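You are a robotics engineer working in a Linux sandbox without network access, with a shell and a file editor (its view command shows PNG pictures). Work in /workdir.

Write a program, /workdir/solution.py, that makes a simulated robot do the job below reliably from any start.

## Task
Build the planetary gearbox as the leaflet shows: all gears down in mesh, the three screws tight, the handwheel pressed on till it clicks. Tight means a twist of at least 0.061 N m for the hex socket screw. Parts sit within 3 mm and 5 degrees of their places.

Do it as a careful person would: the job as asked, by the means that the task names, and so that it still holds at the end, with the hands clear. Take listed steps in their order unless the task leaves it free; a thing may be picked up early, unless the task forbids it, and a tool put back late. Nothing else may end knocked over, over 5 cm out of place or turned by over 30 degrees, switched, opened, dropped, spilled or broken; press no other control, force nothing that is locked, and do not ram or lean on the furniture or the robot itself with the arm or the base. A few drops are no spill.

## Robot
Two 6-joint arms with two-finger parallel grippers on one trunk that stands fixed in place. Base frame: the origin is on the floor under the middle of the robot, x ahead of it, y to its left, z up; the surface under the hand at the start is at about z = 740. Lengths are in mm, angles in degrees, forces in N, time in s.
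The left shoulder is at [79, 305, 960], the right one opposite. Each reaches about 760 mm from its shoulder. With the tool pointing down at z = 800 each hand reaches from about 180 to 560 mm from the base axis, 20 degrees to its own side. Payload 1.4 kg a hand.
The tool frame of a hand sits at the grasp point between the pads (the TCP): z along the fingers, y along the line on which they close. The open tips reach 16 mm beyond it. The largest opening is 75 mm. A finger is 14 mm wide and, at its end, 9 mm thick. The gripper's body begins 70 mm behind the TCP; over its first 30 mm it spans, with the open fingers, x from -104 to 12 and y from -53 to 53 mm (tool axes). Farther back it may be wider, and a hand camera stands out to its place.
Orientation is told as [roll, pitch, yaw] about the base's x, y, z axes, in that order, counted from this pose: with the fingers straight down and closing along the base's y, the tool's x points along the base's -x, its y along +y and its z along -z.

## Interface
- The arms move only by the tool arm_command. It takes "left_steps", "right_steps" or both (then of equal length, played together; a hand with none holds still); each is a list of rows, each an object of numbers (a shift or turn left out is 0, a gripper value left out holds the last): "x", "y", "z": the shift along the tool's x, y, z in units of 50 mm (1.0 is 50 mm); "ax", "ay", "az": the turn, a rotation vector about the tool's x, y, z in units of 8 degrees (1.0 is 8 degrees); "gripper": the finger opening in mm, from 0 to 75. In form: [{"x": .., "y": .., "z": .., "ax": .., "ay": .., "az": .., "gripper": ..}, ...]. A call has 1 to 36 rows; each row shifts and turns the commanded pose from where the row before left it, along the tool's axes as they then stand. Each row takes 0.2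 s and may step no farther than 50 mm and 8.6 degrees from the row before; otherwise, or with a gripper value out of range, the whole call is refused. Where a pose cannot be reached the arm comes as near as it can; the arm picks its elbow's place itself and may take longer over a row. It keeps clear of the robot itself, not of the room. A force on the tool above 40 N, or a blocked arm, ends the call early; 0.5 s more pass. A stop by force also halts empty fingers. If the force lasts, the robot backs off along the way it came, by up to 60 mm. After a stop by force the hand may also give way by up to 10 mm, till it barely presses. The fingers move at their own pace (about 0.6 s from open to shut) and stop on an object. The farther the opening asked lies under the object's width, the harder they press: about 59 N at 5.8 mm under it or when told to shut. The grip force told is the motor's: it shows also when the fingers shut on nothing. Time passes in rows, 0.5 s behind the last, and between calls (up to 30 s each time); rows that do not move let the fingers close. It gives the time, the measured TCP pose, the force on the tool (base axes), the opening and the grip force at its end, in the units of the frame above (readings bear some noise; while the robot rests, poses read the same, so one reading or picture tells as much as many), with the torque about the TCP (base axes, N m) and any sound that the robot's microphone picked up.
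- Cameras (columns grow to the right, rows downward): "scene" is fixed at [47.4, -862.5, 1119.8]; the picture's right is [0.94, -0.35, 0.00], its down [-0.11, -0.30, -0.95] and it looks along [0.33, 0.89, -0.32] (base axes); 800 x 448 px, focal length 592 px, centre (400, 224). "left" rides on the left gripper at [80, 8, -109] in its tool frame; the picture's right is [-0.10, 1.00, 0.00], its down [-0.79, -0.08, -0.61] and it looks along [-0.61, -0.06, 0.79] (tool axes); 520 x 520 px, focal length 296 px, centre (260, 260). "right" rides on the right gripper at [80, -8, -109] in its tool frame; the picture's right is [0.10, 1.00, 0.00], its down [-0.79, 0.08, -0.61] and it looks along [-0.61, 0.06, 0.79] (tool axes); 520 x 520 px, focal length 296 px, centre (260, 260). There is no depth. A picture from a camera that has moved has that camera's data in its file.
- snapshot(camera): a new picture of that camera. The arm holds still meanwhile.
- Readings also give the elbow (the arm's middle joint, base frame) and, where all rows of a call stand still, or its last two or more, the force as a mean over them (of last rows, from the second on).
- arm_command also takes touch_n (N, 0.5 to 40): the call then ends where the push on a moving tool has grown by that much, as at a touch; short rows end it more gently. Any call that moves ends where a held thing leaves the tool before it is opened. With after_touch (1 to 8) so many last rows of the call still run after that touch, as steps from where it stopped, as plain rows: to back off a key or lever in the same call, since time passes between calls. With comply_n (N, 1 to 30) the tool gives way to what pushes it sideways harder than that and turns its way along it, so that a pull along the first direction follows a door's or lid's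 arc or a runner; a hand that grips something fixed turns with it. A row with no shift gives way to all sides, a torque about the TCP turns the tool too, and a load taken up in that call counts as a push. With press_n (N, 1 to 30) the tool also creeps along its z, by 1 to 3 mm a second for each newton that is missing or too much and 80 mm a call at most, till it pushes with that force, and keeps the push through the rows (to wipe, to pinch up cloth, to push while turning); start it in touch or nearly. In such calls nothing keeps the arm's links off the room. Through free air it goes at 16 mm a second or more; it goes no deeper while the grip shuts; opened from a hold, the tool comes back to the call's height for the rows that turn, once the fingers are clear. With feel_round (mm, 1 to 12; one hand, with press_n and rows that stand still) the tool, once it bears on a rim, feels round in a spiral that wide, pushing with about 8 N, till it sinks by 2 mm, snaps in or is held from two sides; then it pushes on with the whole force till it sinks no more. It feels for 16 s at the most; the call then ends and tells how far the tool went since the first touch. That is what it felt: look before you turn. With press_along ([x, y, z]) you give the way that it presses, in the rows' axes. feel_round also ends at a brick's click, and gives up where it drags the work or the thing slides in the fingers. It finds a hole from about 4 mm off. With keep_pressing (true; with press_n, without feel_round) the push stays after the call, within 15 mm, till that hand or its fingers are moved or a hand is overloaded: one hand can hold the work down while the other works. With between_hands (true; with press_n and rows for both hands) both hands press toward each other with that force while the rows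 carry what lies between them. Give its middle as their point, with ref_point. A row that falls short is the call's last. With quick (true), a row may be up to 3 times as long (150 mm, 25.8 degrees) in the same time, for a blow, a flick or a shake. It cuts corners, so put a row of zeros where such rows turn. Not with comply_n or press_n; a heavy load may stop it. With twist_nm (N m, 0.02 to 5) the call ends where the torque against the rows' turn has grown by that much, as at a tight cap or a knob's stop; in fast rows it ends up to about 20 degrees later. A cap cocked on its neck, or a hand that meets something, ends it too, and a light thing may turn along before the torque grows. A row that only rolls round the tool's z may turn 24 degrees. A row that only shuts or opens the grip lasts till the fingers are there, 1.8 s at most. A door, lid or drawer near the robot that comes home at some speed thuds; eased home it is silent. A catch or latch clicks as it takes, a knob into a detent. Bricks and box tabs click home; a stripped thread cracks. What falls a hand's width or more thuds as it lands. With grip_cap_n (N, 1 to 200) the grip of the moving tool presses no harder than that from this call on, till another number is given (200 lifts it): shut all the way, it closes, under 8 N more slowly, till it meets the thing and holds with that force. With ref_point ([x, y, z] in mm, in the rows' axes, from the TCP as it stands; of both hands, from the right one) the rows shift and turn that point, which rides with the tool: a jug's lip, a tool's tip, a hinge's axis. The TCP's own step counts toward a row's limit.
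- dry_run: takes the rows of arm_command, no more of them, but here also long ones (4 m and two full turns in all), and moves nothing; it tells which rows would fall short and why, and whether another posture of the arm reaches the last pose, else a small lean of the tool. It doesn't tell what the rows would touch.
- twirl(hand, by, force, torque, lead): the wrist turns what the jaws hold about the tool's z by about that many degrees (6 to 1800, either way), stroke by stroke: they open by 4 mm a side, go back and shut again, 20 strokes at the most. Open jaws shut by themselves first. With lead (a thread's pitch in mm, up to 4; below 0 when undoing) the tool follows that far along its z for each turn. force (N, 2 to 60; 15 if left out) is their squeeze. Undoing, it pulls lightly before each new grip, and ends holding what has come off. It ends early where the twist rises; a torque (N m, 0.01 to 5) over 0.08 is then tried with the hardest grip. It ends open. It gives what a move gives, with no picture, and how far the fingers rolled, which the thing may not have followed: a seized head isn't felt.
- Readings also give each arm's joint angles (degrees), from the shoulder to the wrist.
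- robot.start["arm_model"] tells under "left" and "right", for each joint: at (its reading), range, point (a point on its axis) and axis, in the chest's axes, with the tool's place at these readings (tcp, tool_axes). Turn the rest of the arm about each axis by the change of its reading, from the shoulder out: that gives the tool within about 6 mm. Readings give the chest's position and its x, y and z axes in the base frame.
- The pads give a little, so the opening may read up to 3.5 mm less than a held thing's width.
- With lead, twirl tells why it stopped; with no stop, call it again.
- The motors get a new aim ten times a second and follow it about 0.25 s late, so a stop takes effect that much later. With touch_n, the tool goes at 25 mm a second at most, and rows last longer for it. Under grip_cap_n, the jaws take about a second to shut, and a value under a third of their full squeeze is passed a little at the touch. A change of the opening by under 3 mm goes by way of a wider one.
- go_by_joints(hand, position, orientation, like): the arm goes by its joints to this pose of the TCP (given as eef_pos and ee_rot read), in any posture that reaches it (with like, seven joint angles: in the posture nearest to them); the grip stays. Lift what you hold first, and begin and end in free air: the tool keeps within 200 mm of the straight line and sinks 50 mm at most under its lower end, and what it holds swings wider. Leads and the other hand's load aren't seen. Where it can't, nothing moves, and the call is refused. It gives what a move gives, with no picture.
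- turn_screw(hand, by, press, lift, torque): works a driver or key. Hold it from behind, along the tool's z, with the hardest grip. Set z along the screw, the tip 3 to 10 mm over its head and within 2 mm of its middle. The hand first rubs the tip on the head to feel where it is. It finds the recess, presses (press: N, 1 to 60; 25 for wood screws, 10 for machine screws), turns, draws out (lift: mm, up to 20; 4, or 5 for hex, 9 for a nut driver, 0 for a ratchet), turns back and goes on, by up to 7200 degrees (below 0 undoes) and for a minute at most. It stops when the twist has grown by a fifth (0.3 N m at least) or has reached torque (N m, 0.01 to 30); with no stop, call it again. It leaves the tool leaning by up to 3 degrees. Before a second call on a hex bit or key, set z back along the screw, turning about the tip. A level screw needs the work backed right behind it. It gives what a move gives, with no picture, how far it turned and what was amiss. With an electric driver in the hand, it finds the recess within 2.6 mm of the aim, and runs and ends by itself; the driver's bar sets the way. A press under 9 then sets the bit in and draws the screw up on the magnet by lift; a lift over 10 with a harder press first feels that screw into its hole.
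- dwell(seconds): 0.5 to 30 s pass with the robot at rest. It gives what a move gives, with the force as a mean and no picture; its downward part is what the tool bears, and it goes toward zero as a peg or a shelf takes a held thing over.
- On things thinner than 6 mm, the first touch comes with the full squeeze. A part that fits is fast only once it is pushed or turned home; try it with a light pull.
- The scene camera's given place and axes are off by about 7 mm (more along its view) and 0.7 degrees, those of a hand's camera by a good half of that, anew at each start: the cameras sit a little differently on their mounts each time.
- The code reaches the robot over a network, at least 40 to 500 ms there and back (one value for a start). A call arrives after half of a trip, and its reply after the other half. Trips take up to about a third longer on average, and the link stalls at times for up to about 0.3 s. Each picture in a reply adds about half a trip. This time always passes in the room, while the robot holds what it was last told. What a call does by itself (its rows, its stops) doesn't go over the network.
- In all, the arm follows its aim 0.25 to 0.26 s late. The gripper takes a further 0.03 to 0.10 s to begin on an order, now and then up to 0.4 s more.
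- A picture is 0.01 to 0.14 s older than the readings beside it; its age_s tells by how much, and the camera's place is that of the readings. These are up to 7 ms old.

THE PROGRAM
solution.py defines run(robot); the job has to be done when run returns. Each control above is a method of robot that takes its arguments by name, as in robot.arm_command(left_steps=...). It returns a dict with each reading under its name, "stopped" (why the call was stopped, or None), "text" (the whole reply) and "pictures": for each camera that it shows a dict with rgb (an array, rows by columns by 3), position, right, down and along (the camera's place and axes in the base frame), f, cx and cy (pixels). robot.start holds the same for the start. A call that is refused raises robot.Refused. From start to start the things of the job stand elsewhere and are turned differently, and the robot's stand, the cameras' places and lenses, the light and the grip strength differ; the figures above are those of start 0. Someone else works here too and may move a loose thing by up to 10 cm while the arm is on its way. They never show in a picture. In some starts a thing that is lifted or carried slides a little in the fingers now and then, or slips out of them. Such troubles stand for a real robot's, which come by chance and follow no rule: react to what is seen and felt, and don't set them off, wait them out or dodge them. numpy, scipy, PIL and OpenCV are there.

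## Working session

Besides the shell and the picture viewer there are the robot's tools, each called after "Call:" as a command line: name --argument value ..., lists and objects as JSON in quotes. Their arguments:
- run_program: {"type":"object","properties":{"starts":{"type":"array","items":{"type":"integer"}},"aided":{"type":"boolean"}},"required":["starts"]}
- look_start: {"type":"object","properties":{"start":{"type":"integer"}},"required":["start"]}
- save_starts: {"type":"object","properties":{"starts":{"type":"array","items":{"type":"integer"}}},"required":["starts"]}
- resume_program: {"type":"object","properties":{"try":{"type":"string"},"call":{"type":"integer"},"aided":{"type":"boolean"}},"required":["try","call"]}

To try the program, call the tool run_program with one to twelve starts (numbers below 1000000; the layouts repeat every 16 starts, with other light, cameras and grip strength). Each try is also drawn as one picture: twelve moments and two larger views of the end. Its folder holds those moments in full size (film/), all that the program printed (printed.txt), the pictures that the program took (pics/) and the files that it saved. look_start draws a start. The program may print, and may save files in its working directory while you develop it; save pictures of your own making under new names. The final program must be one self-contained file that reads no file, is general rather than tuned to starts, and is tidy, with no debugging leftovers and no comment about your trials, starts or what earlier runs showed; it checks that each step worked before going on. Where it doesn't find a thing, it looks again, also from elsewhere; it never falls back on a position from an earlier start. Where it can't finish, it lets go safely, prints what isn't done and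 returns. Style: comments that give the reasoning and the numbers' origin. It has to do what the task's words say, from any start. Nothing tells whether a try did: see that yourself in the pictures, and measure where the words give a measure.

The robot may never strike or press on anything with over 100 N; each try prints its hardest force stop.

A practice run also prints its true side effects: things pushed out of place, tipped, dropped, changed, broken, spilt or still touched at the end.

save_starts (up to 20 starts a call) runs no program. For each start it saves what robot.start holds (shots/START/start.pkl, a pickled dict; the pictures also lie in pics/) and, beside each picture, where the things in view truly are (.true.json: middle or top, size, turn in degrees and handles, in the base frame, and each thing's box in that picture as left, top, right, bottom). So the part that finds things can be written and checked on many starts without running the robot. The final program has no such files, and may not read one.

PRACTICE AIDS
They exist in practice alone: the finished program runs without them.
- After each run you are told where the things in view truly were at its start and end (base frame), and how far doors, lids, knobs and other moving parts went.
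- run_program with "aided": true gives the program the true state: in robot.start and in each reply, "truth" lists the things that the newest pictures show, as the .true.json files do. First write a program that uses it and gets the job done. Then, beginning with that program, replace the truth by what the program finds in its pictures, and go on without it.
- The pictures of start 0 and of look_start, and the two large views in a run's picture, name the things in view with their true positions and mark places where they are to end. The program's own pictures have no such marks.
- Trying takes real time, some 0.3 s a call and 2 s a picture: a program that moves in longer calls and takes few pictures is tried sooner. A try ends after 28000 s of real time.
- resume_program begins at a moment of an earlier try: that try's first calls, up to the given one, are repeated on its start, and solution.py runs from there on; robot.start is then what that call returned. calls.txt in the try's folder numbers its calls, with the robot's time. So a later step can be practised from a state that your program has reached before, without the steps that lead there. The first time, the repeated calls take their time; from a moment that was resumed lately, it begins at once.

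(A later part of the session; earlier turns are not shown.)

```bash
cd /workdir; cat src/50_room.py src/55_grasp.py
```

```text
# ---------------------------------------------------------------- free room

def along_line(corners, spacing):
    """Points on a chain of straight lines, at most spacing apart."""
    corners = np.array(corners, float)
    return np.vstack([np.linspace(a, b, 2 + int(np.linalg.norm(b - a) / spacing)) for a, b in zip(corners, corners[1:])])


@lru_cache(maxsize=64)
def gripper_points(*openings):
    """Points on the gripper's underside in the tool frame (from the description and from pictures)."""
    points = []
    for opening, sign in product(openings, (1, -1)):
        for tip, knee, root in ((0, 0, 0), (7, 10, 25)):
            edge = [(7, root, -53), (7, knee, -18), (6, tip, TIP), (-6, tip, TIP), (-21, tip, -1), (-62, knee, -38),
                    (-100, knee, -66)]
            points.append((along_line(edge, 5) + [0, opening / 2, 0]) * [1, sign, 1])
    for z in (-68, -100):
        points.append(along_line([(12, -50, z), (12, 50, z), (-104, 50, z), (-104, -50, z), (12, -50, z)], 10))
    points.append(along_line([(-45, -50, -68), (-45, 50, -68)], 10))
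    points.append(circle(90, -150, 36) - [TCP_FROM_WRIST[0], 0, 0])                 # the wrist's motor
    for y in (-18, 0, 18):                                                          # the camera on its bar
        points.append(along_line([(10, y / 2, -117), (64, y, -117), (80, y, -106), (96, y, -122)], 8))
    return np.vstack(points)


class Room:
    """What stands on the bench, as upright blocks with rounded corners, and the leaflets behind them."""

    def __init__(self, backdrop, base, board):
        self.backdrop, self.board = backdrop, board
        self.blocks = np.zeros((0, 8))
        self.add_base(base)
        self.add_board(board)

    def add(self, pose, top, radius=0.0, at=(0, 0), half=(0, 0), hollow=-1e3):
        """A block in the frame of a pose: a box of these half sizes, grown by radius, with a round hollow."""
        block = [*pose.at([*at, top]), np.radians(pose.yaw), *half, radius, hollow]
        self.blocks = np.vstack([self.blocks, block])

    def add_part(self, kind, pose):
        if kind is KEEPER:
            for angle in POST_ANGLES:
                self.add(pose @ Pose([0, 0, 0], rz(angle)), kind.height, 8, (23, 0), (23, 0))
        elif kind is RING:
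            self.add(pose, kind.height, kind.radius, hollow=46)
        elif kind is SUN:
            self.add(pose, 14, kind.radius)
            self.add(pose, kind.height, 5)
        else:
            self.add(pose, kind.height, kind.radius)

    def add_base(self, base):
        self.add(base, DISC_TOP, DISC_RADIUS)
        self.add(base, POST_TOP, 3)
        for angle in POST_ANGLES:
            self.add(base, POST_TOP, 4, polar(POST_CIRCLE, angle)[:2])

    def add_board(self, board):
        self.add(board, BOARD_TOP, 0, (-9, 71.5), (48, 104.5))
        self.add(board, HOLDER_TOP, 10.5)
        self.add(board, HANDLE_TOP, 0, half=(36, 10))
        for peg in PEGS:
            self.add(board, PEG_SHOULDER, 6, peg)
            self.add(board, PEG_TOP, 3.5, peg)

    def gaps(self, points, floor=0.0, filled=False):
        """Distance from each point to the nearest thing that is higher than floor; below 0 inside it."""
        blocks = self.blocks[self.blocks[:, 2] > floor + 0.5]
        x, y, top, yaw, half_x, half_y, radius, hollow = blocks.T
        hollow = hollow - 1e3 * filled
        dx, dy = points[:, :1] - x, points[:, 1:2] - y
        u = np.abs(dx * np.cos(yaw) + dy * np.sin(yaw)) - half_x
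        v = np.abs(dy * np.cos(yaw) - dx * np.sin(yaw)) - half_y
        beside = np.hypot(np.maximum(u, 0), np.maximum(v, 0)) + np.minimum(np.maximum(u, v), 0) - radius
        beside, above = np.maximum(beside, hollow - np.hypot(dx, dy)), points[:, 2:] - top
        gaps = np.hypot(np.maximum(beside, 0), np.maximum(above, 0)) + np.minimum(np.maximum(beside, above), 0)
        # The leaflets lean back by about 32 degrees from the upright.
        before = np.interp(points[:, 1], *self.backdrop) - points[:, 0]
        return np.minimum(gaps.min(1), 0.85 * before + 0.53 * (points[:, 2] - TABLE))

    def on_board(self, place, margin=0.0):
        x, y, _ = self.board.inverse().at(place)
        return BOARD_SIDES[0] + margin < x < BOARD_SIDES[1] - margin and BOARD_SIDES[2] + margin < y < BOARD_SIDES[3] - margin

    def footing(self, tool, opening):
        """The height over the bench at which open fingertips meet the ground: one may come down on the board."""
        return BOARD_TOP * any(self.on_board(tool.at([0, side * (opening / 2 + 4.5), TIP]), 2) for side in (1, -1))

    def hides(self, eye, thing):
        """Whether the key or its holder stands between a camera and a thing."""
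        x, y, z = self.board.inverse().at(np.linspace(thing.at([0, 0, 7]), eye, 60)).T
        handle = (np.abs(x) < 42) & (np.abs(y) < 16) & (z > HANDLE_BOTTOM - 6) & (z < HANDLE_TOP + 6)
        return bool(np.any(handle | (np.hypot(x, y) < 14) & (z < HOLDER_TOP + 3)))

    def clearance(self, tool, openings, floor=0.0):
        """How free a gripper is at this pose. Its upper parts are less well known and must keep farther off."""
        points = gripper_points(*openings)
        return float(np.min(self.gaps(tool.at(points), floor) - 5 * ramp(points[:, 2], -20, -60)))


class Bench:
    """A map of where the views show bare wood, and where the white leaflets begin behind the parts."""
    STEP, MIDDLE, HALF = 5.0, Pose([600, 0, TABLE]), 700

    def __init__(self, views):
        def laid_flat(view, mask):
            return view.from_above(mask.astype(np.float32) * view.free, self.MIDDLE, self.HALF, self.STEP)
        seen = sum(laid_flat(view, view.free) for view in views)
        self.wood = sum(laid_flat(view, view.tinted(wood)) for view in views) / np.maximum(seen, 1)
        paper = sum(laid_flat(view, view.tinted(white) > 0.9 * wood_level(view)) for view in views)
        ticks = np.arange(len(seen)) * self.STEP - self.HALF
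        sheets = (paper > self.wood * seen) & (ticks + self.MIDDLE.p[0] > 400)
        sheets = cv2.morphologyEx(sheets.astype(np.uint8), cv2.MORPH_CLOSE, np.ones((7, 7)))
        sheets = cv2.morphologyEx(sheets, cv2.MORPH_OPEN, np.ones((15, 7)))         # wider than any part
        front = np.argmax(sheets, 1)
        # A leaflet stands on the bench; pale floor beyond the bench's end has no wood before it.
        standing = sheets.any(1) & (self.wood[np.arange(len(front)), front - 8] > 0.5)
        standing = cv2.blur(standing[:, None].astype(np.float32), (1, 21))[:, 0] > 0.45
        front = np.where(standing & sheets.any(1), ticks[front] + self.MIDDLE.p[0], 1200.0)
        self.backdrop = ticks, cv2.erode(front[:, None], np.ones((5, 1)))[:, 0] - self.STEP

    def bare(self, points):
        return np.nan_to_num(sample(self.wood, (points[..., :2] - self.MIDDLE.p[:2] + self.HALF) / self.STEP))

# ---------------------------------------------------------------- grasps

class Grip:
    """How a kind of part is held: where on the part, how wide it is there, and how high the fingertips end."""

    def __init__(self, width, tips, gap, at=0.0, ways=(0.0,), straddle=None):
        self.width, self.tips, self.at, self.ways = width, tips, at, ways
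        self.opening = straddle or width + 2 * gap      # wide enough for the tips to reach the ground beside it


# at is the distance from the part's middle along its x; ways are the tool's yaws in the part's frame.
GRIPS = {
    BEARING: Grip(22, 0.5, 5),
    SUN: Grip(9.6, 16.5, 7, straddle=42),       # by the shaft: the teeth must stay free
    PLANET: Grip(39, 1.5, 6),                   # the pads close on two teeth each
    RING: Grip(10.5, 2, 7, 51.7, (90, -90)),    # by its wall; it is wider than the gripper
    KEEPER: Grip(16, 0.7, 6, 23),               # across an arm, with the hub toward the camera
    SCREW: Grip(8.5, 10.3, 7),                  # by the head
    LYING: Grip(8.5, 0.5, 7, -3.7, (0, 180)),   # by the head, so that the shank sticks out past the fingers
    HANDWHEEL: Grip(33, 1.5, 7),
}
LEANS = (0, 7, -7, 14, -14, 21, -21, 28, -28, 35, 42, 45, 48)
BUILDING_LEAN = 21              # with more, the camera sees too little of a seat
LYING_LEAN = 42                 # with less, the gripper's body is in the way once a lying screw is upright
HOVER = 45.0


def tips_height(kind, lean):
    """How far above a part's underside the fingers end. A steep lean only moves a screw, and takes it deeper."""
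    return 4.0 if kind is SCREW and lean > BUILDING_LEAN else GRIPS[kind].tips


def holding(kind, yaw, lean):
    """The tool's pose in a part's frame."""
    grip = GRIPS[kind]
    # A leaning finger ends in a corner 6.5 mm off its middle; it should meet the part 3 mm from its end, or higher.
    height = tips_height(kind, lean) + TIP * np.cos(np.radians(lean)) + 6.5 * abs(np.sin(np.radians(lean)))
    back = min(TIP - 3, (height - grip.tips - 2) / np.cos(np.radians(lean))) * np.sin(np.radians(lean))
    return Pose(polar(-back, yaw, height) + [grip.at, 0, 0], tool_axes(yaw, lean))


def alike(kind, pose):
    """All the poses in which a part looks the same."""
    return [pose @ Pose([0, 0, 0], rz(angle)) for angle in np.arange(0, 360, kind.period or 10)]


def nearest_alike(kind, pose, yaw):
    return pose @ Pose([0, 0, 0], rz(yaw - pose.yaw + wrap(pose.yaw - yaw, kind.period or 1e-3)))


def within_reach(hand, pose):
    """High poses reach less far, so they are drawn in toward the shoulder."""
    for _ in range(25):
        if leeway(hand.joints(pose)) > 1:
            break
        pose = pose.moved(polar(-8, hand.outward(pose.p)))
    return pose


def vantage(hand, target, swing, ahead, height, lean):
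    """A pose from which the camera looks at a target; as near to the wanted one as the arm gets, or None."""
    yaw = hand.outward(target) + swing
    place = target + polar(ahead, yaw, height)
    for _ in range(40):
        pose = Pose(place, tool_axes(yaw, lean))
        if hand.spare(pose) > 5:
            return pose
        if leeway(hand.joints(pose)) > 5:
            place = place + [10, 0, 0]          # too near the robot's stand
        else:
            place = place - polar(10, hand.outward(place))
            lean = min(lean + 1.5, 25)
            yaw = heading(target - place + polar(110, yaw))
    return None


def cheapest(options, cost_of):
    """The lowest total cost and its option. Options come as (known part of the cost, option)."""
    best = np.inf, None
    for known, option in sorted(options, key=lambda pair: pair[0]):
        if known >= best[0] - 0.05:
            break
        cost = known + cost_of(option)
        if cost < best[0]:
            best = cost, option
    return best


def twist(hand, tool):
    """What it costs to have the wrist turned away from its middle."""
    return 0.4 * (wrap(tool.yaw + 180 - hand.outward(tool.p)) / 90) ** 2


def effort(hand, room, tool, openings, floor):
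    """How awkward a tool pose and the way down to it are; infinite where they are not possible."""
    spare = hand.spare(tool, PUSH)
    if spare > 2:
        spare = min(spare, hand.spare(tool.moved(UP * (HOVER + 10))))
    if spare <= 2:
        return np.inf
    clear = room.clearance(tool, openings, floor)
    if clear < -1:
        return np.inf
    return 3 * ramp(spare, 14, 2) ** 2 + 6 * ramp(clear, 6, -1) ** 2


def best_pick(hand, room, thing, lean, way):
    """The least effort to take a thing with this lean, and the thing's pose that goes with it."""
    hold, grip = holding(thing.kind, way, lean), GRIPS[thing.kind]

    def cost_of(pose):
        tool = pose @ hold
        # A screw's head stands out over the board's edge, so a finger may rest on the board beside it.
        ledge = room.footing(tool, grip.opening) * (thing.kind is SCREW and lean <= BUILDING_LEAN)
        lowest = tool.moved(UP * (ledge - tips_height(thing.kind, lean)))
        cost = effort(hand, room, lowest, (grip.width, grip.opening), pose.p[2] + ledge) + ledge / 6
        if cost < np.inf:
            cost += sum(0.7 * room.hides((tool @ hand.mount).p + UP * rise, pose) for rise in (0, HOVER))
        return cost
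    return cheapest([(twist(hand, pose @ hold), pose) for pose in alike(thing.kind, thing.pose)], cost_of)


def viewpoint(hand, room, thing, tool, opening, higher):
    """A pose near this one, if possible so much higher, from which the camera sees a thing past the key."""
    steps = product(range(-120, 121, 20), (0, 20, 40, 60))
    for swing, rise in sorted(steps, key=lambda step: abs(step[0]) + abs(step[1] - higher)):
        pose = Pose(thing.p + UP * rise, rz(swing)) @ Pose(-thing.p) @ tool
        if not room.hides((pose @ hand.mount).p, thing) and (
                swing == rise == 0 or hand.spare(pose) > 3 and room.clearance(pose, (opening,)) > 12):
            return pose
    return tool


def best_place(hand, room, kind, seats, hold, floor=0.0):
    """The least effort to set a held part on one of these seats, and that seat as the part should lie."""
    openings = GRIPS[kind].width, GRIPS[kind].width + 7
    return cheapest([(twist(hand, pose @ hold), pose) for seat in seats for pose in alike(kind, seat)],
                    lambda pose: effort(hand, room, pose @ hold, openings, floor))


def clear_way(hand, room, goal, opening, load=None):
    """Poses that lead the hand to a goal, as low as the things on the bench allow; load: points in the tool frame."""
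    start = hand.pose
    points = gripper_points(opening)[::3]
    points = points if load is None else np.vstack([points, load])
    ways = []
    for z in range(int(min(start.p[2], goal.p[2])), 975, 15):
        way = [within_reach(hand, Pose([*pose.p[:2], max(z, pose.p[2])], pose.R)) for pose in (start, goal)]
        if min(leeway(hand.joints(pose)) for pose in way) < -2:
            continue
        aims = hand.rows_to(hand.joints(way[0]), hand.joints(way[1]), 20)
        # On its way the tool sags by up to 12 mm and cuts the corners.
        clear = min(room.gaps(hand.true_pose(q).at(points) - UP * 12).min() for q in aims)
        if clear > 12:
            return way
        ways.append((clear, way))
    if not ways or max(clear for clear, _ in ways) < 0:
        raise Trouble("there is no clear way")
    return max(ways, key=lambda way: way[0])[1]
```

```bash
cd /workdir; cat src/60_job.py; cat dev/dbg.py dev/r7.py dev/x8.py
```

```text
# ---------------------------------------------------------------- the bench

class Thing:
    """A part and where it is: on the bench, or once it is built in, in the base's frame."""

    def __init__(self, kind, pose):
        self.kind, self.pose = kind, pose
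        self.askew = False          # it does not lie flat, so it cannot be built in as it is taken
        self.turned = 0.0           # degrees that a screw has been driven in
        self.tight = False


# Wide pictures are taken from these places of the right hand (x, y, yaw); the left hand's are mirrored.
LOOKOUTS = ((250, -130, 25), (390, -90, 25), (440, -250, 0), (400, -400, -15), (250, -380, -10))
OTHER_LOOKOUTS = ((280, -230, 0), (310, -70, 50), (430, -150, -30), (470, -300, 45), (410, -430, 35), (300, -450, 15))


class Survey:
    """Calibrates the arms, and keeps track of where everything is."""

    def __init__(self, robot):
        self.robot = robot
        self.hands = [Hand(robot, "right"), Hand(robot, "left")]
        self.start_views = {hand: View(hand, robot.start["pictures"][hand.name]) for hand in self.hands}
        self.views = []                 # the wide pictures in which parts are looked for
        self.base = self.board = self.bench = self.area = None
        self.loose, self.built, self.failed_picks = [], [], []

    def placed(self, kind):
        return [thing for thing in self.built if thing.kind is kind]

    def room(self, without=None):
        room = Room(self.bench.backdrop, self.base, self.board)
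        for thing in self.loose:
            if thing is not without:
                room.add_part(thing.kind, thing.pose)
        for thing in self.built:
            if thing is not without:
                room.add_part(thing.kind, self.base @ thing.pose)
        return room

    def handle(self):
        """A solid that covers the key's handle."""
        return self.board.at(list(product((-39, 39), (-13, 13), (HANDLE_BOTTOM - 3, HANDLE_TOP + 3))))

    def dark_solids(self, thing):
        """Solids that cover what stands near a screw and could pass for a piece of it."""
        board = list(product(np.add(BOARD_SIDES[:2], (-2, 2)), np.add(BOARD_SIDES[2:], (-2, 2)), (0, BOARD_TOP)))
        solids = [self.handle(), self.board.at(board), self.board.at(np.vstack([circle(13, 0), circle(13, HOLDER_TOP)])),
                  self.base.at(np.vstack([circle(DISC_RADIUS + 2, 0), circle(DISC_RADIUS + 2, DISC_TOP)]))]
        near = [other for other in self.loose if other is not thing and flat(other.pose.p - thing.pose.p) < 100]
        return solids + [solid for other in near if other.kind is not KEEPER for solid in other.kind.solids(other.pose, 1.5)]

    @staticmethod
    def parking(hand):
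        return Pose([270, -380 * hand.side, 950], tool_axes(0))

    def park(self, hand):
        here = hand.pose
        if here.p[2] < 900:
            hand.go(within_reach(hand, Pose([*here.p[:2], 925], here.R)))
        hand.go(self.parking(hand), step=45, rest=0)

    def first_look(self, hand):
        """Wide pictures from the bench's near edge, where nothing tall stands; they also show the fingers."""
        views = [self.start_views[hand]]
        for x, y, yaw in ((265, 380, -10), (265, 260, 0), (275, 140, 15)):
            hand.go(Pose([x, -y * hand.side, 935], tool_axes(yaw * hand.side)), step=45, rest=2)
            views.append(hand.look())
        hand.gains = wood_gains(views)
        for view in views:
            view.balance(hand.gains)
        hand.fingers = views[0], finger_edges(views)
        calibrate([hand], Pose([0, 0, TABLE]))
        self.views += views
        return views

    def wide_look(self, hand, lookouts, height=945):
        """Pictures of the bench from above, with shut fingers, which hide less."""
        views = []
        for x, y, yaw in lookouts:
            pose = within_reach(hand, Pose([x, y * hand.side, height], tool_axes(yaw * hand.side, 3)))
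            hand.go(pose, step=45, grip=0, rest=2)
            views.append(hand.look())
        self.views += views
        return views

    def sight_base(self, view, near=None):
        """Add a view of the bare base to its hand's calibration, if it shows well."""
        view.update()
        place, score = spot_base(view, near, 260 if near is None else 120)
        base = fit_base(view, Pose(place), doubt=10, tilt_doubt=3, find_yaw=True) if score > 0.45 else None
        if base is None or base.posts_seen < 2 or base.rim_points < 45:
            return False
        view.hand.sightings.append((view.q, view.camera.inverse() @ base))
        self.base = calibrate([hand for hand in self.hands if hand.sightings], self.base or
                              Pose([*base.p[:2], TABLE], rz(base.yaw)))
        return True

    def study_base(self, hand):
        """Look at the base from several sides and heights, which tells the arm's joint offsets apart."""
        for swing, ahead, height, lean in ((0, 20, 170, 0), (-50, 40, 130, 0), (-85, 30, 90, 0), (0, 45, 90, 0),
                                           (50, 40, 130, 0), (85, 30, 90, 0), (0, -20, 150, 20)):
            pose = vantage(hand, self.base.p, swing, ahead, height, lean)
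            if pose is not None:
                hand.go(pose, grip=75, rest=2)
                self.views.append(hand.look())
                self.sight_base(self.views[-1], self.base.p)
                note("base", hand.name, swing, pose.p, len(hand.sightings), hand.offsets, self.base.p, self.base.yaw)

    def survey(self):
        """The readings are off by degrees, so both arms are first calibrated against the base and the parts."""
        self.park(self.hands[1])
        for hand in self.hands:
            any(self.sight_base(view) for view in self.first_look(hand)[::-1])
            if self.base is None and hand is self.hands[-1]:
                any(self.sight_base(view) for view in self.wide_look(hand, OTHER_LOOKOUTS))
            self.park(hand)
        if self.base is None:
            any(self.sight_base(view) for view in self.wide_look(self.hands[0], OTHER_LOOKOUTS))
        if self.base is None:
            raise Trouble("the base was not found")
        for hand in self.hands:
            self.study_base(hand)
            self.wide_look(hand, LOOKOUTS)
            self.park(hand)
        for view in self.views:
            view.update()
        keep("survey", dict(state=freeze(self), views=[frozen_view(v) for v in self.views]))
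        self.refine()
        self.bench = Bench(self.views)

    def refine(self):
        """Parts that show from several places carry the calibration over to the rest of the bench."""
        marks = []
        for kind in (SUN, PLANET, RING, KEEPER, SCREW, HANDWHEEL):
            for best in self.seen(kind, TABLE, 30)[:kind.count]:
                marks.append([(pose.view, pose.at([0, 0, kind.middle])) for pose in best.group if pose.share > 0.8])
        self.base = calibrate(self.hands, self.base, [mark for mark in marks if len(mark) > 1])
        for view in self.views:
            view.update()

    def seen(self, kind, z, within):
        return agree([pose for view in self.views for pose in sightings(view, kind, z)], within)

    def take_stock(self):
        """Find the board and the loose parts in the wide pictures."""
        bearings = self.seen(BEARING, TABLE + BOARD_TOP, 12)
        self.board = self.find_board(bearings[:3]) or self.board
        if self.board is None:
            raise Trouble("the board with the key was not found")
        self.loose = []
        for kind in sorted(PARTS, key=lambda kind: -kind.radius):
            found = [Thing(kind, pose) for pose in self.seen(kind, TABLE, 10 + kind.radius / 4)
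                     if self.plausible(kind, pose)]
            if kind is BEARING:
                found += [Thing(kind, pose) for pose in bearings if self.room().on_board(pose.p)]
            if kind is SCREW:
                found = [self.judged(thing) for thing in found[:12]]
            kept = []
            for thing in sorted(found, key=lambda thing: -thing.pose.weight * 0.4 ** self.failures_at(thing)):
                if all(flat(thing.pose.p - other.pose.p) > 12 for other in kept):
                    kept.append(thing)
            self.loose += kept[:kind.count - len(self.placed(kind))]
        if self.area is None:           # where the parts lay at first, the bench is known to be free for them
            self.area = cv2.convexHull(np.float32([thing.pose.p[:2] for thing in self.loose] + [self.base.p[:2]]))
        [note("stock", thing.kind.name, thing.pose.p, thing.pose.weight, thing.pose.yaw) for thing in self.loose]

    def judged(self, thing):
        """What a supposed screw turns out to be; one that many views showed counts for more."""
        kind, pose = judge_screw(self.views, thing.pose, self.dark_solids(thing))
        pose.weight *= min(0.5 + thing.pose.weight / 4, 1)
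        return Thing(kind, pose)

    def failures_at(self, thing):
        """How often nothing could be taken from a thing's place; it may only look like a part."""
        return sum(flat(place - thing.pose.p) < 12 for place in self.failed_picks)

    def plausible(self, kind, pose):
        """Pegs, holes and posts look like screws, but no part lies inside another thing."""
        return self.room().gaps(pose.at([[0, 0, 1.0]]))[0] > 0 and (kind.radius > 12 or len(pose.group) > 1)

    def find_board(self, bearings):
        """The board's pose, from the key's red handle and then from the board's own dark edges and pegs."""
        handles = self.seen(HANDLE, TABLE + HANDLE_BOTTOM, 25)
        if not handles or not (bearings or self.board):
            return None
        handle = handles[0]
        toward = self.board.at([0, 100, 0]) if self.board else np.median([pose.p for pose in bearings], 0)
        guess = Pose([*handle.p[:2], TABLE], rz(handle.yaw + (0 if handle.inverse().at(toward)[1] > 0 else 180)))
        corners = guess.at(np.column_stack([box(*BOARD_SIDES), np.zeros(4)]))
        views = [view for view in self.views if view.shows(corners).sum() > 2]
        fits = []
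        for view in sorted(views, key=lambda view: flat(view.camera.p - guess.p))[:4]:
            image, mask = view.tinted(dark), view.free_of([HANDLE.hull(handle)]).astype(np.float32)
            pose = BOARD.match(view, image, mask, guess, 20, 2.0, np.arange(-8, 8.1, 2))
            fits.append(BOARD.match(view, image, mask, pose, 3, 1.0, [-1, 0, 1]))
        fits = [pose for pose in fits if pose.score > 0.4]
        note("board", guess.p, guess.yaw, [(f.p, f.yaw, f.score) for f in fits])
        if not fits:
            return self.board or guess
        return Pose(np.median([pose.p for pose in fits], 0),
                    guess.R @ rz(np.median([wrap(pose.yaw - guess.yaw) for pose in fits])))

    def see_base(self, view, doubt=4.0, guess=None):
        """Correct the base's pose from a view; False if it is not there."""
        hidden, keepers, near = view.hand.load(view.tool), self.placed(KEEPER), guess or self.base
        covers = [thing.kind.hull(near @ thing.pose, 1.5) for thing in self.placed(RING) + keepers]
        base = fit_base(view, near, hidden + covers, doubt, posts=not keepers, find_yaw=guess is not None)
        note(" base", None if base is None else (base.p - self.base.p, wrap(base.yaw - self.base.yaw), base.R[:2, 2] * 57.3, base.rim_points, base.posts_seen))
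        if base is None or abs(base.p[2] - TABLE) > 8:
            return False
        yaw = base.yaw
        for keeper in keepers:          # it hides the posts, and tells the base's turn in their stead
            pose = KEEPER.fit(view, base @ keeper.pose, 2, hidden, any_yaw=False)
            if pose.score < 0.6 or abs(wrap(pose.yaw - base.yaw, 120)) > 3:
                pose = KEEPER.fit(view, base @ keeper.pose, 2, hidden)
            note(" keeper", (base.inverse() @ pose).p, wrap(pose.yaw - base.yaw, 120), pose.score, pose.share)
            if pose.score < 0.45:
                return False
            yaw = pose.yaw
        # The base looks the same every 120 degrees; it is taken to have turned the least.
        self.base = base @ Pose([0, 0, 0], rz(self.base.yaw + wrap(yaw - self.base.yaw, 120) - base.yaw))
        return True

    def find_base(self, views):
        """Look for the base in these views, also where it may have been pushed to."""
        spots = [(*spot_base(view, self.base.p, 130, laden=True), view) for view in views]
        for place, score, view in sorted(spots, key=lambda spot: -spot[1])[:4]:
            note(" spot", place - self.base.p, score)
            if score > 0.35 and self.see_base(view, 12, Pose(place, self.base.R)):
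                return True
        return False

    def look_again(self, closer):
        """Forget where the loose things were, and find them anew."""
        self.views = []
        for hand in self.hands:
            self.wide_look(hand, LOOKOUTS)
            self.wide_look(hand, OTHER_LOOKOUTS, 920 if closer else 945)
            self.park(hand)
        keep(f"look{int(self.hands[1].reply['time_s'])}", dict(state=freeze(self), views=[frozen_view(v) for v in self.views], built=[(t.kind.name, t.pose.p, t.pose.R) for t in self.built]))
        self.find_base(self.views)
        self.take_stock()

# ---- development only
import pickle, time
np.set_printoptions(suppress=True, linewidth=200, precision=2)
_log = open("log.txt", "a")
def note(*a):
    def f(x):
        return f"{x:.2f}" if isinstance(x, (float, np.floating)) else " ".join(map(f, x)) if isinstance(x, (tuple, list)) else "[" + " ".join(f"{v:.1f}" for v in x.ravel()) + "]" if isinstance(x, np.ndarray) else str(x)
    print(*map(f, a), file=_log, flush=True)
def keep(name, obj):
    pickle.dump(obj, open(name + ".pkl", "wb"))
def freeze(job):
    """Picklable state of a job."""
    return dict(base=(job.base.p, job.base.R), hands=[dict(name=h.name, offsets=h.offsets, mount=(h.mount.p, h.mount.R),
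        fingers=h.fingers and h.fingers[1], sightings=[(q, s.p, s.R) for q, s in h.sightings]) for h in job.hands])
def frozen_view(v):
    return dict(hand=v.hand.name, jpg=cv2.imencode('.jpg',np.clip(np.rint(v.rgb),0,255).astype(np.uint8)[...,::-1],[cv2.IMWRITE_JPEG_QUALITY,97,cv2.IMWRITE_JPEG_SAMPLING_FACTOR,cv2.IMWRITE_JPEG_SAMPLING_FACTOR_444])[1], q=v.q, opening=v.opening, focal=v.focal, centre=v.centre)

_snaps = []
def snap(view, tag, kind=None, pose=None):
    d = frozen_view(view); d.update(offsets=view.hand.offsets, mount=(view.hand.mount.p, view.hand.mount.R), tag=tag,
        kind=kind and kind.name, pose=pose and (pose.p, pose.R))
    _snaps.append(0)
    note("   #", len(_snaps) - 1, tag)
    with open("snaps.pkl" if __name__ != "sol" else "/dev/null", "ab") as f:
        pickle.dump(d, f)
def thaw_job(robot, path):
    S = pickle.load(open(path, "rb"))
    job = Job(robot)
    for h, d in zip(job.hands, S["state"]["hands"]):
        h.offsets, h.mount = d["offsets"], Pose(*d["mount"])
    job.base, job.board = Pose(*S["state"]["base"]), Pose(*S["board"])
    job.bench = Bench.__new__(Bench); job.bench.__dict__.update(S["bench"])
    K = {k.name: k for k in PARTS}
    job.loose = [Thing(K[n], Pose(p, R)) for n, p, R in S["loose"]]
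    job.built = [Thing(K[n], Pose(p, R)) for n, p, R in S.get("built", [])]
    return job
def freeze_job(job, name):
    keep(name, dict(state=freeze(job), loose=[(t.kind.name, t.pose.p, t.pose.R) for t in job.loose], built=[(t.kind.name, t.pose.p, t.pose.R) for t in job.built],
        board=(job.board.p, job.board.R), bench=job.bench.__dict__))

def torques(h):
    q = h.q; P = forward(q, h.side); Q = forward(q + 0.01 * np.eye(6), h.side)
    J = np.column_stack([(Q.p - P.p) / 1000 / np.radians(0.01), [turn_vector(R @ P.R.T) / 0.01 for R in Q.R]])
    return J @ np.concatenate([h.force, h.reply[h.name + "_moment"]])
class Counted:
    def __init__(s, robot, n): s.r, s.n = robot, n
    def __getattr__(s, k):
        f = getattr(s.r, k)
        if k in ("start", "Refused"): return f
        def g(**a):
            s.n += 1
            return f(**a)
        return g

def where(job, hand, seat):
    p = job.base.inverse() @ hand.part
    return np.array([*(rz(job.base.yaw - hand.pose.yaw - 180) @ (p.p - seat.p))[:2], p.p[2], wrap(p.yaw - seat.yaw), *p.R[:2, 2] * 57.3])
_truth = [None]
def _look(self):
    reply = self.robot.snapshot(camera=self.name); _truth[0] = reply.get("truth")
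    return View(self, reply["pictures"][self.name])
Hand.look = _look
def truly(job, hand):
    T = _truth[0]
    if not T: return ""
    T = T["things"] if isinstance(T, dict) else T
    B = [t for t in T if t["name"] == "gearbox base"]; S = [t for t in T if "screw" in t["name"]]
    if not B or not S: return "T-"
    s = min(S, key=lambda t: np.linalg.norm(np.array(t["centre"]) - hand.pose.p)); c = np.array(s["centre"])
    posts = [np.array(B[0]["centre"]) + polar(POST_CIRCLE, B[0]["yaw"] + a) for a in POST_ANGLES]
    d = c - min(posts, key=lambda p: flat(p - c))
    return f"TRUE {np.round((rz(-hand.pose.yaw - 180) @ d)[:2], 1)} tip {c[2] - 747.5:.1f} foot {s['foot_top_z'][0] - 740} tilt {s['tilt']}"
_run = run
def run(robot):
    import traceback, resource
    try:
        _run(robot)
    except Exception:
        note(traceback.format_exc()); print("CRASH", traceback.format_exc()[-300:])
    note("maxrss MB", resource.getrusage(resource.RUSAGE_SELF).ru_maxrss / 1024, "cpu", time.process_time())

_build = Job.build
def topple(job, thing):
    hand = job.hands[0] if thing.pose.p[1] < 0 else job.hands[1]
    cost, pose = best_pick(hand, job.room(thing), thing, 0, 0)
    tool = pose @ holding(SCREW, 0, 0); side = tool.R[:, 1]
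    job.travel(hand, tool.moved(UP * 45), 22)
    job.refind(hand, thing, 15)
    tool = Pose(thing.pose.p, pose.R) @ holding(SCREW, 0, 0)
    hand.descend(tool.moved(-UP * 3))
    hand.go(tool.moved(side * 17 - UP * 3), step=3)
    hand.rise(50)
def build(self):
    self.survey(); self.persist(self.take_stock)
    if not any(t.kind is LYING for t in self.loose) or not self.robot.start.get("truth"):
        for _ in range(24):
            if self.undone(): self.persist(self.advance)
        return
    for t in [t for t in self.loose if t.kind is SCREW]:
        topple(self, t)
    self.make_safe(); self.look_again(False)
    self.persist(lambda: self.add(KEEPER))
    for _ in range(3):
        self.persist(lambda: self.add(SCREW))
        note("  after", truly(self, min(self.hands, key=lambda h: h.pose.p[2])))
Job.build = build
```

```bash
cd /workdir; grep -nE "^(==|!!)|heard|SLID|  head|maxrss| cut|spot|after" runs/029_start6/log.txt | cut -c1-200 | head -80; for s in 132 133 136 140 22 38 54; do echo $s; tail -1 runs/029_start$s/log.txt | cut -c1-150; done
```

```text
45: spot [6.5 -0.1 0.0] 0.87
73:== keeper [471.3 10.3 740.0] direct right 0 0.50 0.56 1.06 0.36 t 275.50
95:   # 7 after
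97:== lying screw [393.6 17.8 740.0] relay right 0 0.03 0.07 inf 0.03 t 377.80
115:== lying screw [341.6 -44.5 740.0] direct right 45 0.30 0.07 0.37 0.01 t 433.50
149:!! trouble the screw has swivelled in the fingers
156: spot [8.0 0.3 -2.6] 0.87
184:== lying screw [344.3 -37.6 740.0] direct right 45 0.15 0.08 0.23 0.06 t 645.70
200:  SLID 2.13
209:!! trouble the screw has swivelled in the fingers
216: spot [9.1 -0.5 -2.2] 0.89
244:== lying screw [316.0 -252.1 740.0] direct right 45 0.13 0.08 0.21 0.12 t 864.60
269:!! trouble the screw has swivelled in the fingers
276: spot [37.1 41.8 -3.7] 0.94
279: spot [38.2 41.6 -3.7] 0.88
282: spot [44.3 47.9 -3.7] 0.87
285: spot [40.2 42.8 -3.7] 0.87
313:== lying screw [423.6 29.8 740.0] direct left 45 0.12 0.07 0.52 0.11 t 1086.80
328: spot [33.1 41.6 -3.7] 0.55
331: spot [32.7 42.5 -3.7] 0.53
334:!! trouble the base is not where it was
335:  cut None left hand out of reach, approached as far as the arm can: row 6 (row 6: joint 4 at its end (1 is at the shoulder); short by 10.0 mm and 0.0 degrees)
342: spot [37.2 41.6 -3.7] 0.93
345: spot [38.4 41.5 -3.7] 0.89
348: spot [44.2 47.8 -3.7] 0.88
351: spot [39.9 42.4 -3.7] 0.87
379:== lying screw [351.7 -35.8 740.0] relay right 0 0.00 0.07 inf 0.00 t 1311.90
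395:  SLID 4.36
400:== lying screw [338.2 -68.7 740.0] relay right 0 0.08 0.07 inf 0.08 t 1397.40
407:!! trouble the lying screw is not where it was
408: spot [40.8 40.9 -3.7] 0.96
411: spot [41.4 43.2 -3.7] 0.95
414: spot [37.0 44.1 -3.7] 0.92
417: spot [44.2 47.3 -3.7] 0.92
445:!! trouble no hand can take the lying screw
446:maxrss MB 763.16 cpu 531.05
132
maxrss MB 608.58 cpu 347.49
133
base left 0 [300.2 -10.8 890.0] 8 [1.0 0.1 0.4 -2.3 1.7 -2.3] [312.5 -26.5 740.0] 0.99
136
   judged lying screw [360.5 352.8 740.0] 0.00 0.84 0.81 0.28 0.86 6
140
maxrss MB 631.54 cpu 365.60
22
maxrss MB 755.80 cpu 537.96
38
base left 0 [261.7 -123.2 890.0] 8 [-0.3 0.7 0.0 0.5 0.6 -2.6] [269.6 -140.5 740.0] 87.06
54
   judged lying screw [347.1 535.9 740.0] 6.00 0.74 0.53 0.28 0.83 5
```

```bash
cd /workdir; ls runs/029_start6 runs/029_start6/film; cat runs/029_start6/printed.txt | tail -20; cat dev/t68.py
```

```text
runs/029_start6:
calls.txt
film
film.png
log.txt
look1086.pkl
look1311.pkl
look1529.pkl
look275.pkl
look645.pkl
look864.pkl
pics
printed.txt
snaps.pkl
solution.py
survey.pkl

runs/029_start6/film:
00_0s.png
01_40s.png
02_96s.png
03_151s.png
04_217s.png
05_324s.png
06_497s.png
07_713s.png
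08_896s.png
09_1049s.png
10_1343s.png
11_1562s.png
A step failed: the screw has swivelled in the fingers.
A step failed: the screw has swivelled in the fingers.
A step failed: the screw has swivelled in the fingers.
A step failed: the base is not where it was.
A step failed: the lying screw is not where it was.
A step failed: no hand can take the lying screw.
Giving up: one step failed six times.
Not done: 3 x bearing to put in, 1 x sun gear to put in, 3 x planet to put in, 1 x ring gear to put in, 3 x screw to put in, 1 x handwheel to put in
from sn import *
import re
num=lambda s:[float(x) for x in re.findall(r'-?\d+\.?\d*',s)]
for run in sys.argv[1:]:
    D=snaps(run);L=open(f'/workdir/runs/{run}/log.txt').read().split('\n')
    for i,l in enumerate(L):
        if re.match(r'== lying screw .* direct',l):
            seg=[]
            for m in L[i+1:]:
                if m.startswith(('==','!!')): seg.append(m);break
                seg.append(m)
            idx=[int(m.split()[1]) for m in seg if m.startswith('   #') and 'find' in m];held=[int(m.split()[1]) for m in seg if m.startswith('   #') and 'held' in m]
            if len(idx)<2: print('R',run,l[:50],seg[-1][:60]);continue
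            va,vb=sview(D[idx[0]]),sview(D[idx[1]]);pa,pb=Pose(*D[idx[0]]['pose']),Pose(*D[idx[1]]['pose'])
            u=polar(1,heading(pa.p-vb.camera.p));head=[-4.6,0,4.6]
            ray=lambda v,p:(np.array([v.camera.p@u,v.camera.p[2]]),np.array([(p.at(head)-v.camera.p)@u,(p.at(head)-v.camera.p)[2]]))
            (e1,d1),(e2,d2)=ray(va,pa),ray(vb,pb);t=np.linalg.solve(np.column_stack([d1,-d2]),e2-e1);X=e1+d1*t[0]
            k=vb.tool.at([6,0,16]);on=lambda e,d,z:(e+d*(z-e[1])/d[1])[0]
            g=(sview(D[held[0]]).tool.at([6,0,16])@u) if held else np.nan
            T=num([m for m in seg if m.startswith(' touch')][0]);S=[m for m in seg if m.startswith(' shut')]
            low=[m for m in seg if '@ lowered' in m];ze=[round(num(m)[2]-float(re.search(r'tip (\S+)',m)[1]),1) for m in low if 'tip' in m]
            print('R',run[9:],l.split()[7],'elev %.0f'%np.degrees(np.arctan2(-d1[1],d1[0])),'touch %.1f F%.0f'%(T[2],T[8]),'| head beyond touch corner: look %.1f graze %.1f tri %.1f (z %.1f)'%(on(e1,d1,k[2]+4.6)-k@u,on(e2,d2,k[2]+4.6)-k@u,X[0]-k@u,X[1]-k[2]),'grasp %.1f'%(g-k@u),S[0][:10] if S else '','zerr',ze,'tips',[re.search(r'tip (\S+)',m)[1]+'/'+m.split()[-1] for m in low if 'tip' in m][1:],seg[-1][3:40])
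```

```bash
cd /workdir; sed -n 244,276p runs/029_start6/log.txt | cut -c1-220; cd dev; python3 t68.py 029_start6 029_start22 2>&1 | cut -c1-260
```

```text
== lying screw [316.0 -252.1 740.0] direct right 45 0.13 0.08 0.21 0.12 t 864.60
 refind lying screw [-2.0 -1.6 0.0] 0.21 0.95 1.00 False
   # 31 find
 touch [-0.8 0.5 -1.9] [0.5 0.4 -0.2] [-6.8 -6.6 17.0] 8.15 0
 refind lying screw [-3.5 -5.8 0.0] 3.66 0.92 1.00 True
   # 32 find
 at grasp [2.3 -0.2 -0.5]
 at grasp [0.7 -1.0 0.0]
 shut 6.70 51.70 [-0.1 1.9 -0.3]
   # 33 held
 held [0.6 -0.0 23.1] [2.9 2.0 0.0] -0.20 0.80 0.55 6.70
   # 34 held
 held [-4.8 -0.8 24.4] [0.7 1.1 0.0] 0.00 0.92 0.52 6.70
 base [-2.5 -1.0 2.3] -0.00 [-0.0 -0.0] 45 0
 keeper [-0.5 -0.6 26.5] 0.22 0.92 0.52
   # 35 held
 held [-5.0 -0.7 24.2] [0.3 0.1 0.0] 0.00 0.97 0.52 6.70
 base [-0.3 0.5 0.2] -0.00 [0.0 -0.0] 38 0
 keeper [-0.6 -0.7 26.5] -0.00 0.91 0.48
 @ lowered [-0.4 0.5 43.6 0.2 -0.1 -0.1] [-0.2 -0.4 1.3] [0.5 0.5 0.9 0.9] TRUE [ 5.3 16. ] tip 41.5 foot 41.0 tilt 3
   # 36 held
 held [-4.9 -0.7 24.3] [-0.1 -0.0 -0.0] 0.00 0.82 0.47 6.40
 base [-0.6 -1.2 0.9] 0.00 [0.0 0.0] 46 0
 keeper [1.0 -0.7 26.5] 0.91 0.89 0.48
 @ lowered [1.1 -0.7 32.1 -0.7 -0.1 0.2] [1.2 0.8 6.5] [0.2 0.2 0.8 0.9] TRUE [ 6.6 13.8] tip 29.5 foot 30.0 tilt 1
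!! trouble the screw has swivelled in the fingers
   # 37 held
 held [4.0 -2.9 18.4] [-3.0 -2.2 0.0] -4.50 0.85 0.31 6.00
 put down [340.0 -60.0 740.0] [16.2 16.3 13.1] [-1.0 0.5 7.7]
   judged lying screw [361.5 -58.6 740.0] -30.00 0.72 0.25 1.56 0.58 1
 refind lying screw [4.6 -16.6 0.0] -99.09 0.80 1.00 False
   # 38 find
 spot [37.1 41.8 -3.7] 0.94
R 6 right elev 38 touch 0.9 F8 | head beyond touch corner: look 1.3 graze -6.0 tri 3.8 (z 2.7) grasp 1.0  shut 6.80 zerr [2.8, 2.5, 2.4, 3.5] tips ['34.5/1', '31.5/0', '30.5/0'] trouble the screw has swivelled in th
R 6 right elev 39 touch 0.4 F13 | head beyond touch corner: look 0.6 graze -5.6 tri 2.4 (z 3.1) grasp 1.4  shut 6.70 zerr [1.5, 0.8] tips ['31.5/2'] trouble the screw has swivelled in th
R 6 right elev 39 touch -1.9 F17 | head beyond touch corner: look 3.9 graze -3.4 tri 6.2 (z 2.7) grasp 2.1  shut 6.70 zerr [2.1, 2.6] tips ['29.5/1'] trouble the screw has swivelled in th
R 6 left elev 38 touch -3.8 F5 | head beyond touch corner: look 6.7 graze -3.9 tri 10.7 (z 1.4) grasp 5.7  shut 6.90 zerr [] tips [] trouble the base is not where it was
R 22 right elev 40 touch 2.0 F8 | head beyond touch corner: look -0.2 graze -8.9 tri 3.5 (z 1.5) grasp nan  shut 0.00 zerr [] tips [] trouble the lying screw is not in the
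R 22 left elev 39 touch -3.6 F6 | head beyond touch corner: look 5.8 graze -6.8 tri 10.6 (z 0.7) grasp 3.8  shut 6.70 zerr [0.8, -1.1, -0.7] tips ['34.5/2', '31.5/1'] lying screw [525.3 -240.9 740.0] rela
R 22 right elev 40 touch 1.3 F23 | head beyond touch corner: look 2.1 graze 9.8 tri -0.5 (z 6.8) grasp 0.7  shut 6.90 zerr [3.3, 2.6, 2.9, 2.7, 2.7, 3.1] tips ['34.5/2', '34.5/2', '34.5/2', '34.5/2', '30.5/3'] trouble the screw has swivelled in th
R 22 left elev 38 touch 7.6 F6 | head beyond touch corner: look -23.1 graze -40.5 tri -16.7 (z -0.3) grasp nan  shut 0.10 zerr [] tips [] trouble the lying screw is not in the
```

View /workdir/runs/029_start6/film.png

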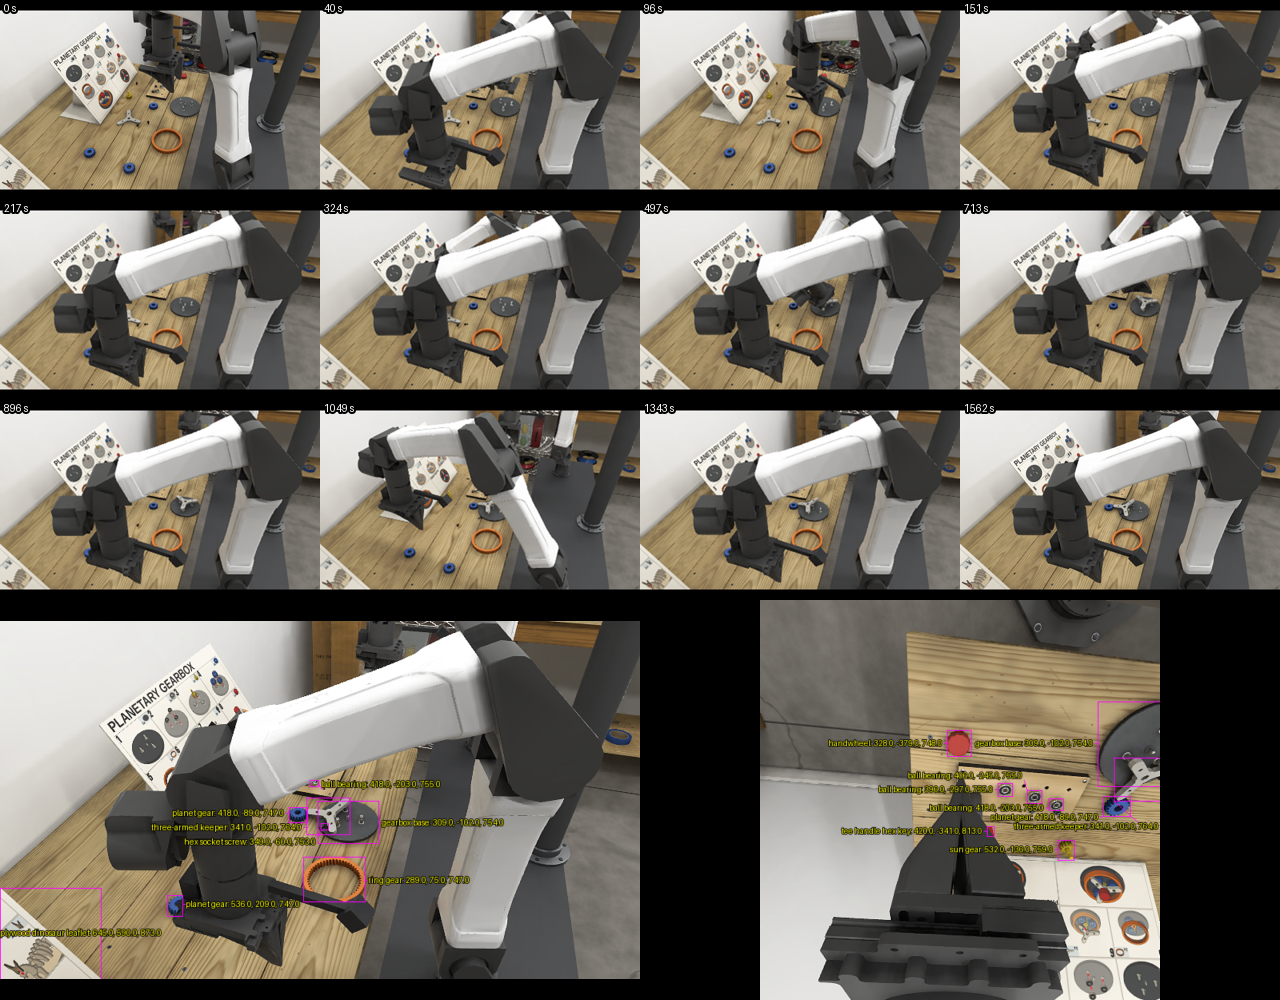

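```bash
cd /workdir; grep -E "^(==|!!)|@ lowered| held|after" runs/029_start22/log.txt | cut -c1-190 | sed -n 4,70p; grep -E "@ lowered" runs/029_start6/log.txt | cut -c1-190
```

```text
   # 5 held
 held [23.5 0.0 17.2] [0.2 0.1 -0.0] -0.05 0.66 0.93 14.80
   # 6 held
 held [23.5 -0.0 17.2] [-0.0 -0.1 -0.0] 0.03 0.68 0.93 14.80
   # 7 after
== lying screw [393.7 15.3 740.0] relay right 0 0.03 0.07 inf 0.03 t 357.30
   # 10 held
 held [2.9 0.3 17.2] [1.1 0.1 -0.0] 3.12 0.97 0.63 6.90
   # 11 held
 held [3.3 0.3 17.2] [-0.3 0.0 0.0] 2.87 0.92 0.62 6.90
== lying screw [339.4 -45.4 740.0] direct right 45 0.27 0.07 0.34 0.01 t 411.10
!! trouble the lying screw is not in the fingers
== lying screw [423.3 28.8 740.0] direct left 45 0.12 0.08 0.51 0.11 t 551.30
   # 17 held
 held [10.1 2.5 12.6] [-11.9 2.2 -0.0] 4.50 0.82 0.50 6.70
   # 18 held
 held [-4.0 -0.6 25.6] [-1.4 -0.9 0.0] 0.00 0.92 0.51 6.70
   # 19 held
 held [-3.9 -0.3 25.6] [-0.1 0.3 0.0] 0.00 0.98 0.52 6.70
 @ lowered [-0.7 -0.1 44.3 0.5 0.2 -0.3] [0.4 -0.4 0.8] [0.5 0.5 1.0 0.8] TRUE [14.  -2.5] tip 43.5 foot 44.0 tilt 2
   # 20 held
 held [-3.9 0.4 25.6] [0.0 0.7 0.0] 0.00 0.96 0.50 6.70
 @ lowered [0.8 0.8 33.4 0.4 -0.0 -0.1] [1.4 -1.3 3.1] [0.4 0.4 1.0 1.0] TRUE [15.4 -2.1] tip 34.5 foot 34.0 tilt 2
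   # 21 held
 held [-5.0 0.2 27.2] [0.1 -0.1 -0.0] 0.00 0.89 0.51 6.70
 @ lowered [0.1 -0.5 30.8 0.5 0.1 -0.3] [0.5 1.3 1.1] [0.3 0.3 1.0 1.0] TRUE [14.9 -3. ] tip 31.5 foot 32.0 tilt 1
   # 22 after
  after TRUE [14.5 -3.9] tip 28.5 foot 28.0 tilt 0
== lying screw [525.3 -240.9 740.0] relay right 7 0.00 0.05 inf 0.08 t 656.10
   # 25 held
 held [-2.8 0.3 18.0] [1.9 0.1 -0.0] -4.50 0.94 0.54 6.80
   # 26 held
 held [-2.8 -0.1 18.0] [-0.1 -0.5 0.0] 2.98 0.98 0.55 6.80
== lying screw [340.4 -59.4 740.0] direct right 45 0.02 0.05 0.07 0.02 t 708.90
   # 30 held
 held [3.4 9.0 20.6] [0.6 9.3 0.0] 1.50 0.43 0.32 6.90
   # 31 held
 held [-3.7 -1.2 23.6] [0.8 -1.1 -0.0] 0.00 0.90 0.51 6.90
   # 32 held
 held [-3.6 -0.1 23.6] [-0.0 1.1 0.0] 0.00 0.92 0.53 6.90
 @ lowered [0.1 1.9 42.8 0.3 -0.0 -0.1] [-0.1 -0.2 1.6] [0.6 0.6 1.0 1.0] TRUE [-6.7 14.7] tip 39.5 foot 40.0 tilt 2
   # 33 held
 held [-3.7 0.1 23.6] [0.1 0.3 -0.0] 0.00 0.54 0.51 6.90
 @ lowered [-2.3 -0.3 37.1 -0.2 0.1 -0.5] [-1.2 -0.8 4.5] [0.3 0.3 1.0 1.0] TRUE [-8.5 13.1] tip 34.5 foot 34.0 tilt 2
   # 34 held
 held [-3.6 -0.2 23.6] [-0.0 -0.1 -0.0] 0.00 0.65 0.51 6.90
 @ lowered [0.1 -0.7 37.4 -0.4 0.1 -0.4] [0.2 -0.1 3.6] [0.3 0.4 0.9 1.0] TRUE [-6.7 12.4] tip 34.5 foot 34.0 tilt 2
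   # 35 held
 held [-3.7 -0.2 23.6] [0.0 -0.0 -0.0] 0.00 0.70 0.51 6.90
 @ lowered [-0.7 -0.2 37.2 -0.3 -0.0 -0.4] [1.2 -0.7 5.2] [0.3 0.4 0.9 1.0] TRUE [-7.6 12.7] tip 34.5 foot 34.0 tilt 2
   # 36 held
 held [-3.7 -0.3 23.6] [0.0 -0.1 -0.0] 0.00 0.64 0.52 6.90
 @ lowered [0.7 -1.5 37.2 2.1 0.1 -0.2] [-0.6 -0.4 5.2] [0.3 0.3 1.0 1.0] TRUE [-6.3 13.3] tip 34.5 foot 34.0 tilt 2
   # 37 held
 held [-10.5 -3.7 19.3] [8.1 -3.3 0.0] 0.00 0.65 0.25 6.90
 @ lowered [0.1 -0.4 33.6 -0.0 0.1 0.2] [0.2 -0.9 3.5] [0.2 0.2 1.0 1.0] TRUE [-5.9 12.7] tip 30.5 foot 31.0 tilt 3
!! trouble the screw has swivelled in the fingers
   # 38 held
 held [2.9 -1.8 19.9] [0.3 -1.5 0.0] -4.50 0.82 0.49 6.90
== lying screw [372.8 548.6 740.0] direct left 45 0.11 0.06 0.55 0.10 t 927.20
!! trouble the lying screw is not in the fingers
!! trouble no hand can take the lying screw
!! trouble no hand can take the lying screw
!! trouble no hand can take the screw
!! trouble no hand can take the lying screw
 @ lowered [-1.0 0.9 44.3 0.2 -0.0 -0.2] [0.2 -0.4 0.1] [0.5 0.5 0.8 0.9] TRUE [ 5.3 16. ] tip 41.5 foot 41.0 tilt 1
 @ lowered [-1.8 1.8 37.0 0.3 0.6 -0.5] [0.0 0.0 4.7] [0.4 0.4 0.9 0.9] TRUE [ 5.  16.9] tip 34.5 foot 34.0 tilt 1
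 @ lowered [0.3 -0.5 33.9 -0.3 0.3 -0.2] [-0.5 -0.8 3.6] [0.3 0.3 0.8 0.9] TRUE [ 7.  14.6] tip 31.5 foot 31.0 tilt 0
 @ lowered [0.7 -0.6 34.0 -0.1 0.1 0.1] [0.3 0.3 4.4] [0.2 0.3 0.8 0.9] TRUE [ 7.  14.6] tip 30.5 foot 31.0 tilt 0
 @ lowered [-0.3 -1.8 42.0 -0.0 -0.2 -0.2] [0.9 -0.3 0.9] [0.6 0.6 0.9 0.9] TRUE [-7.3 12.8] tip 40.5 foot 41.0 tilt 2
 @ lowered [-0.4 0.3 32.3 -0.5 0.0 0.2] [-1.2 -0.4 3.1] [0.1 0.2 0.9 0.9] TRUE [-7.8 14.9] tip 31.5 foot 31.0 tilt 2
 @ lowered [-0.4 0.5 43.6 0.2 -0.1 -0.1] [-0.2 -0.4 1.3] [0.5 0.5 0.9 0.9] TRUE [ 5.3 16. ] tip 41.5 foot 41.0 tilt 3
 @ lowered [1.1 -0.7 32.1 -0.7 -0.1 0.2] [1.2 0.8 6.5] [0.2 0.2 0.8 0.9] TRUE [ 6.6 13.8] tip 29.5 foot 30.0 tilt 1
```

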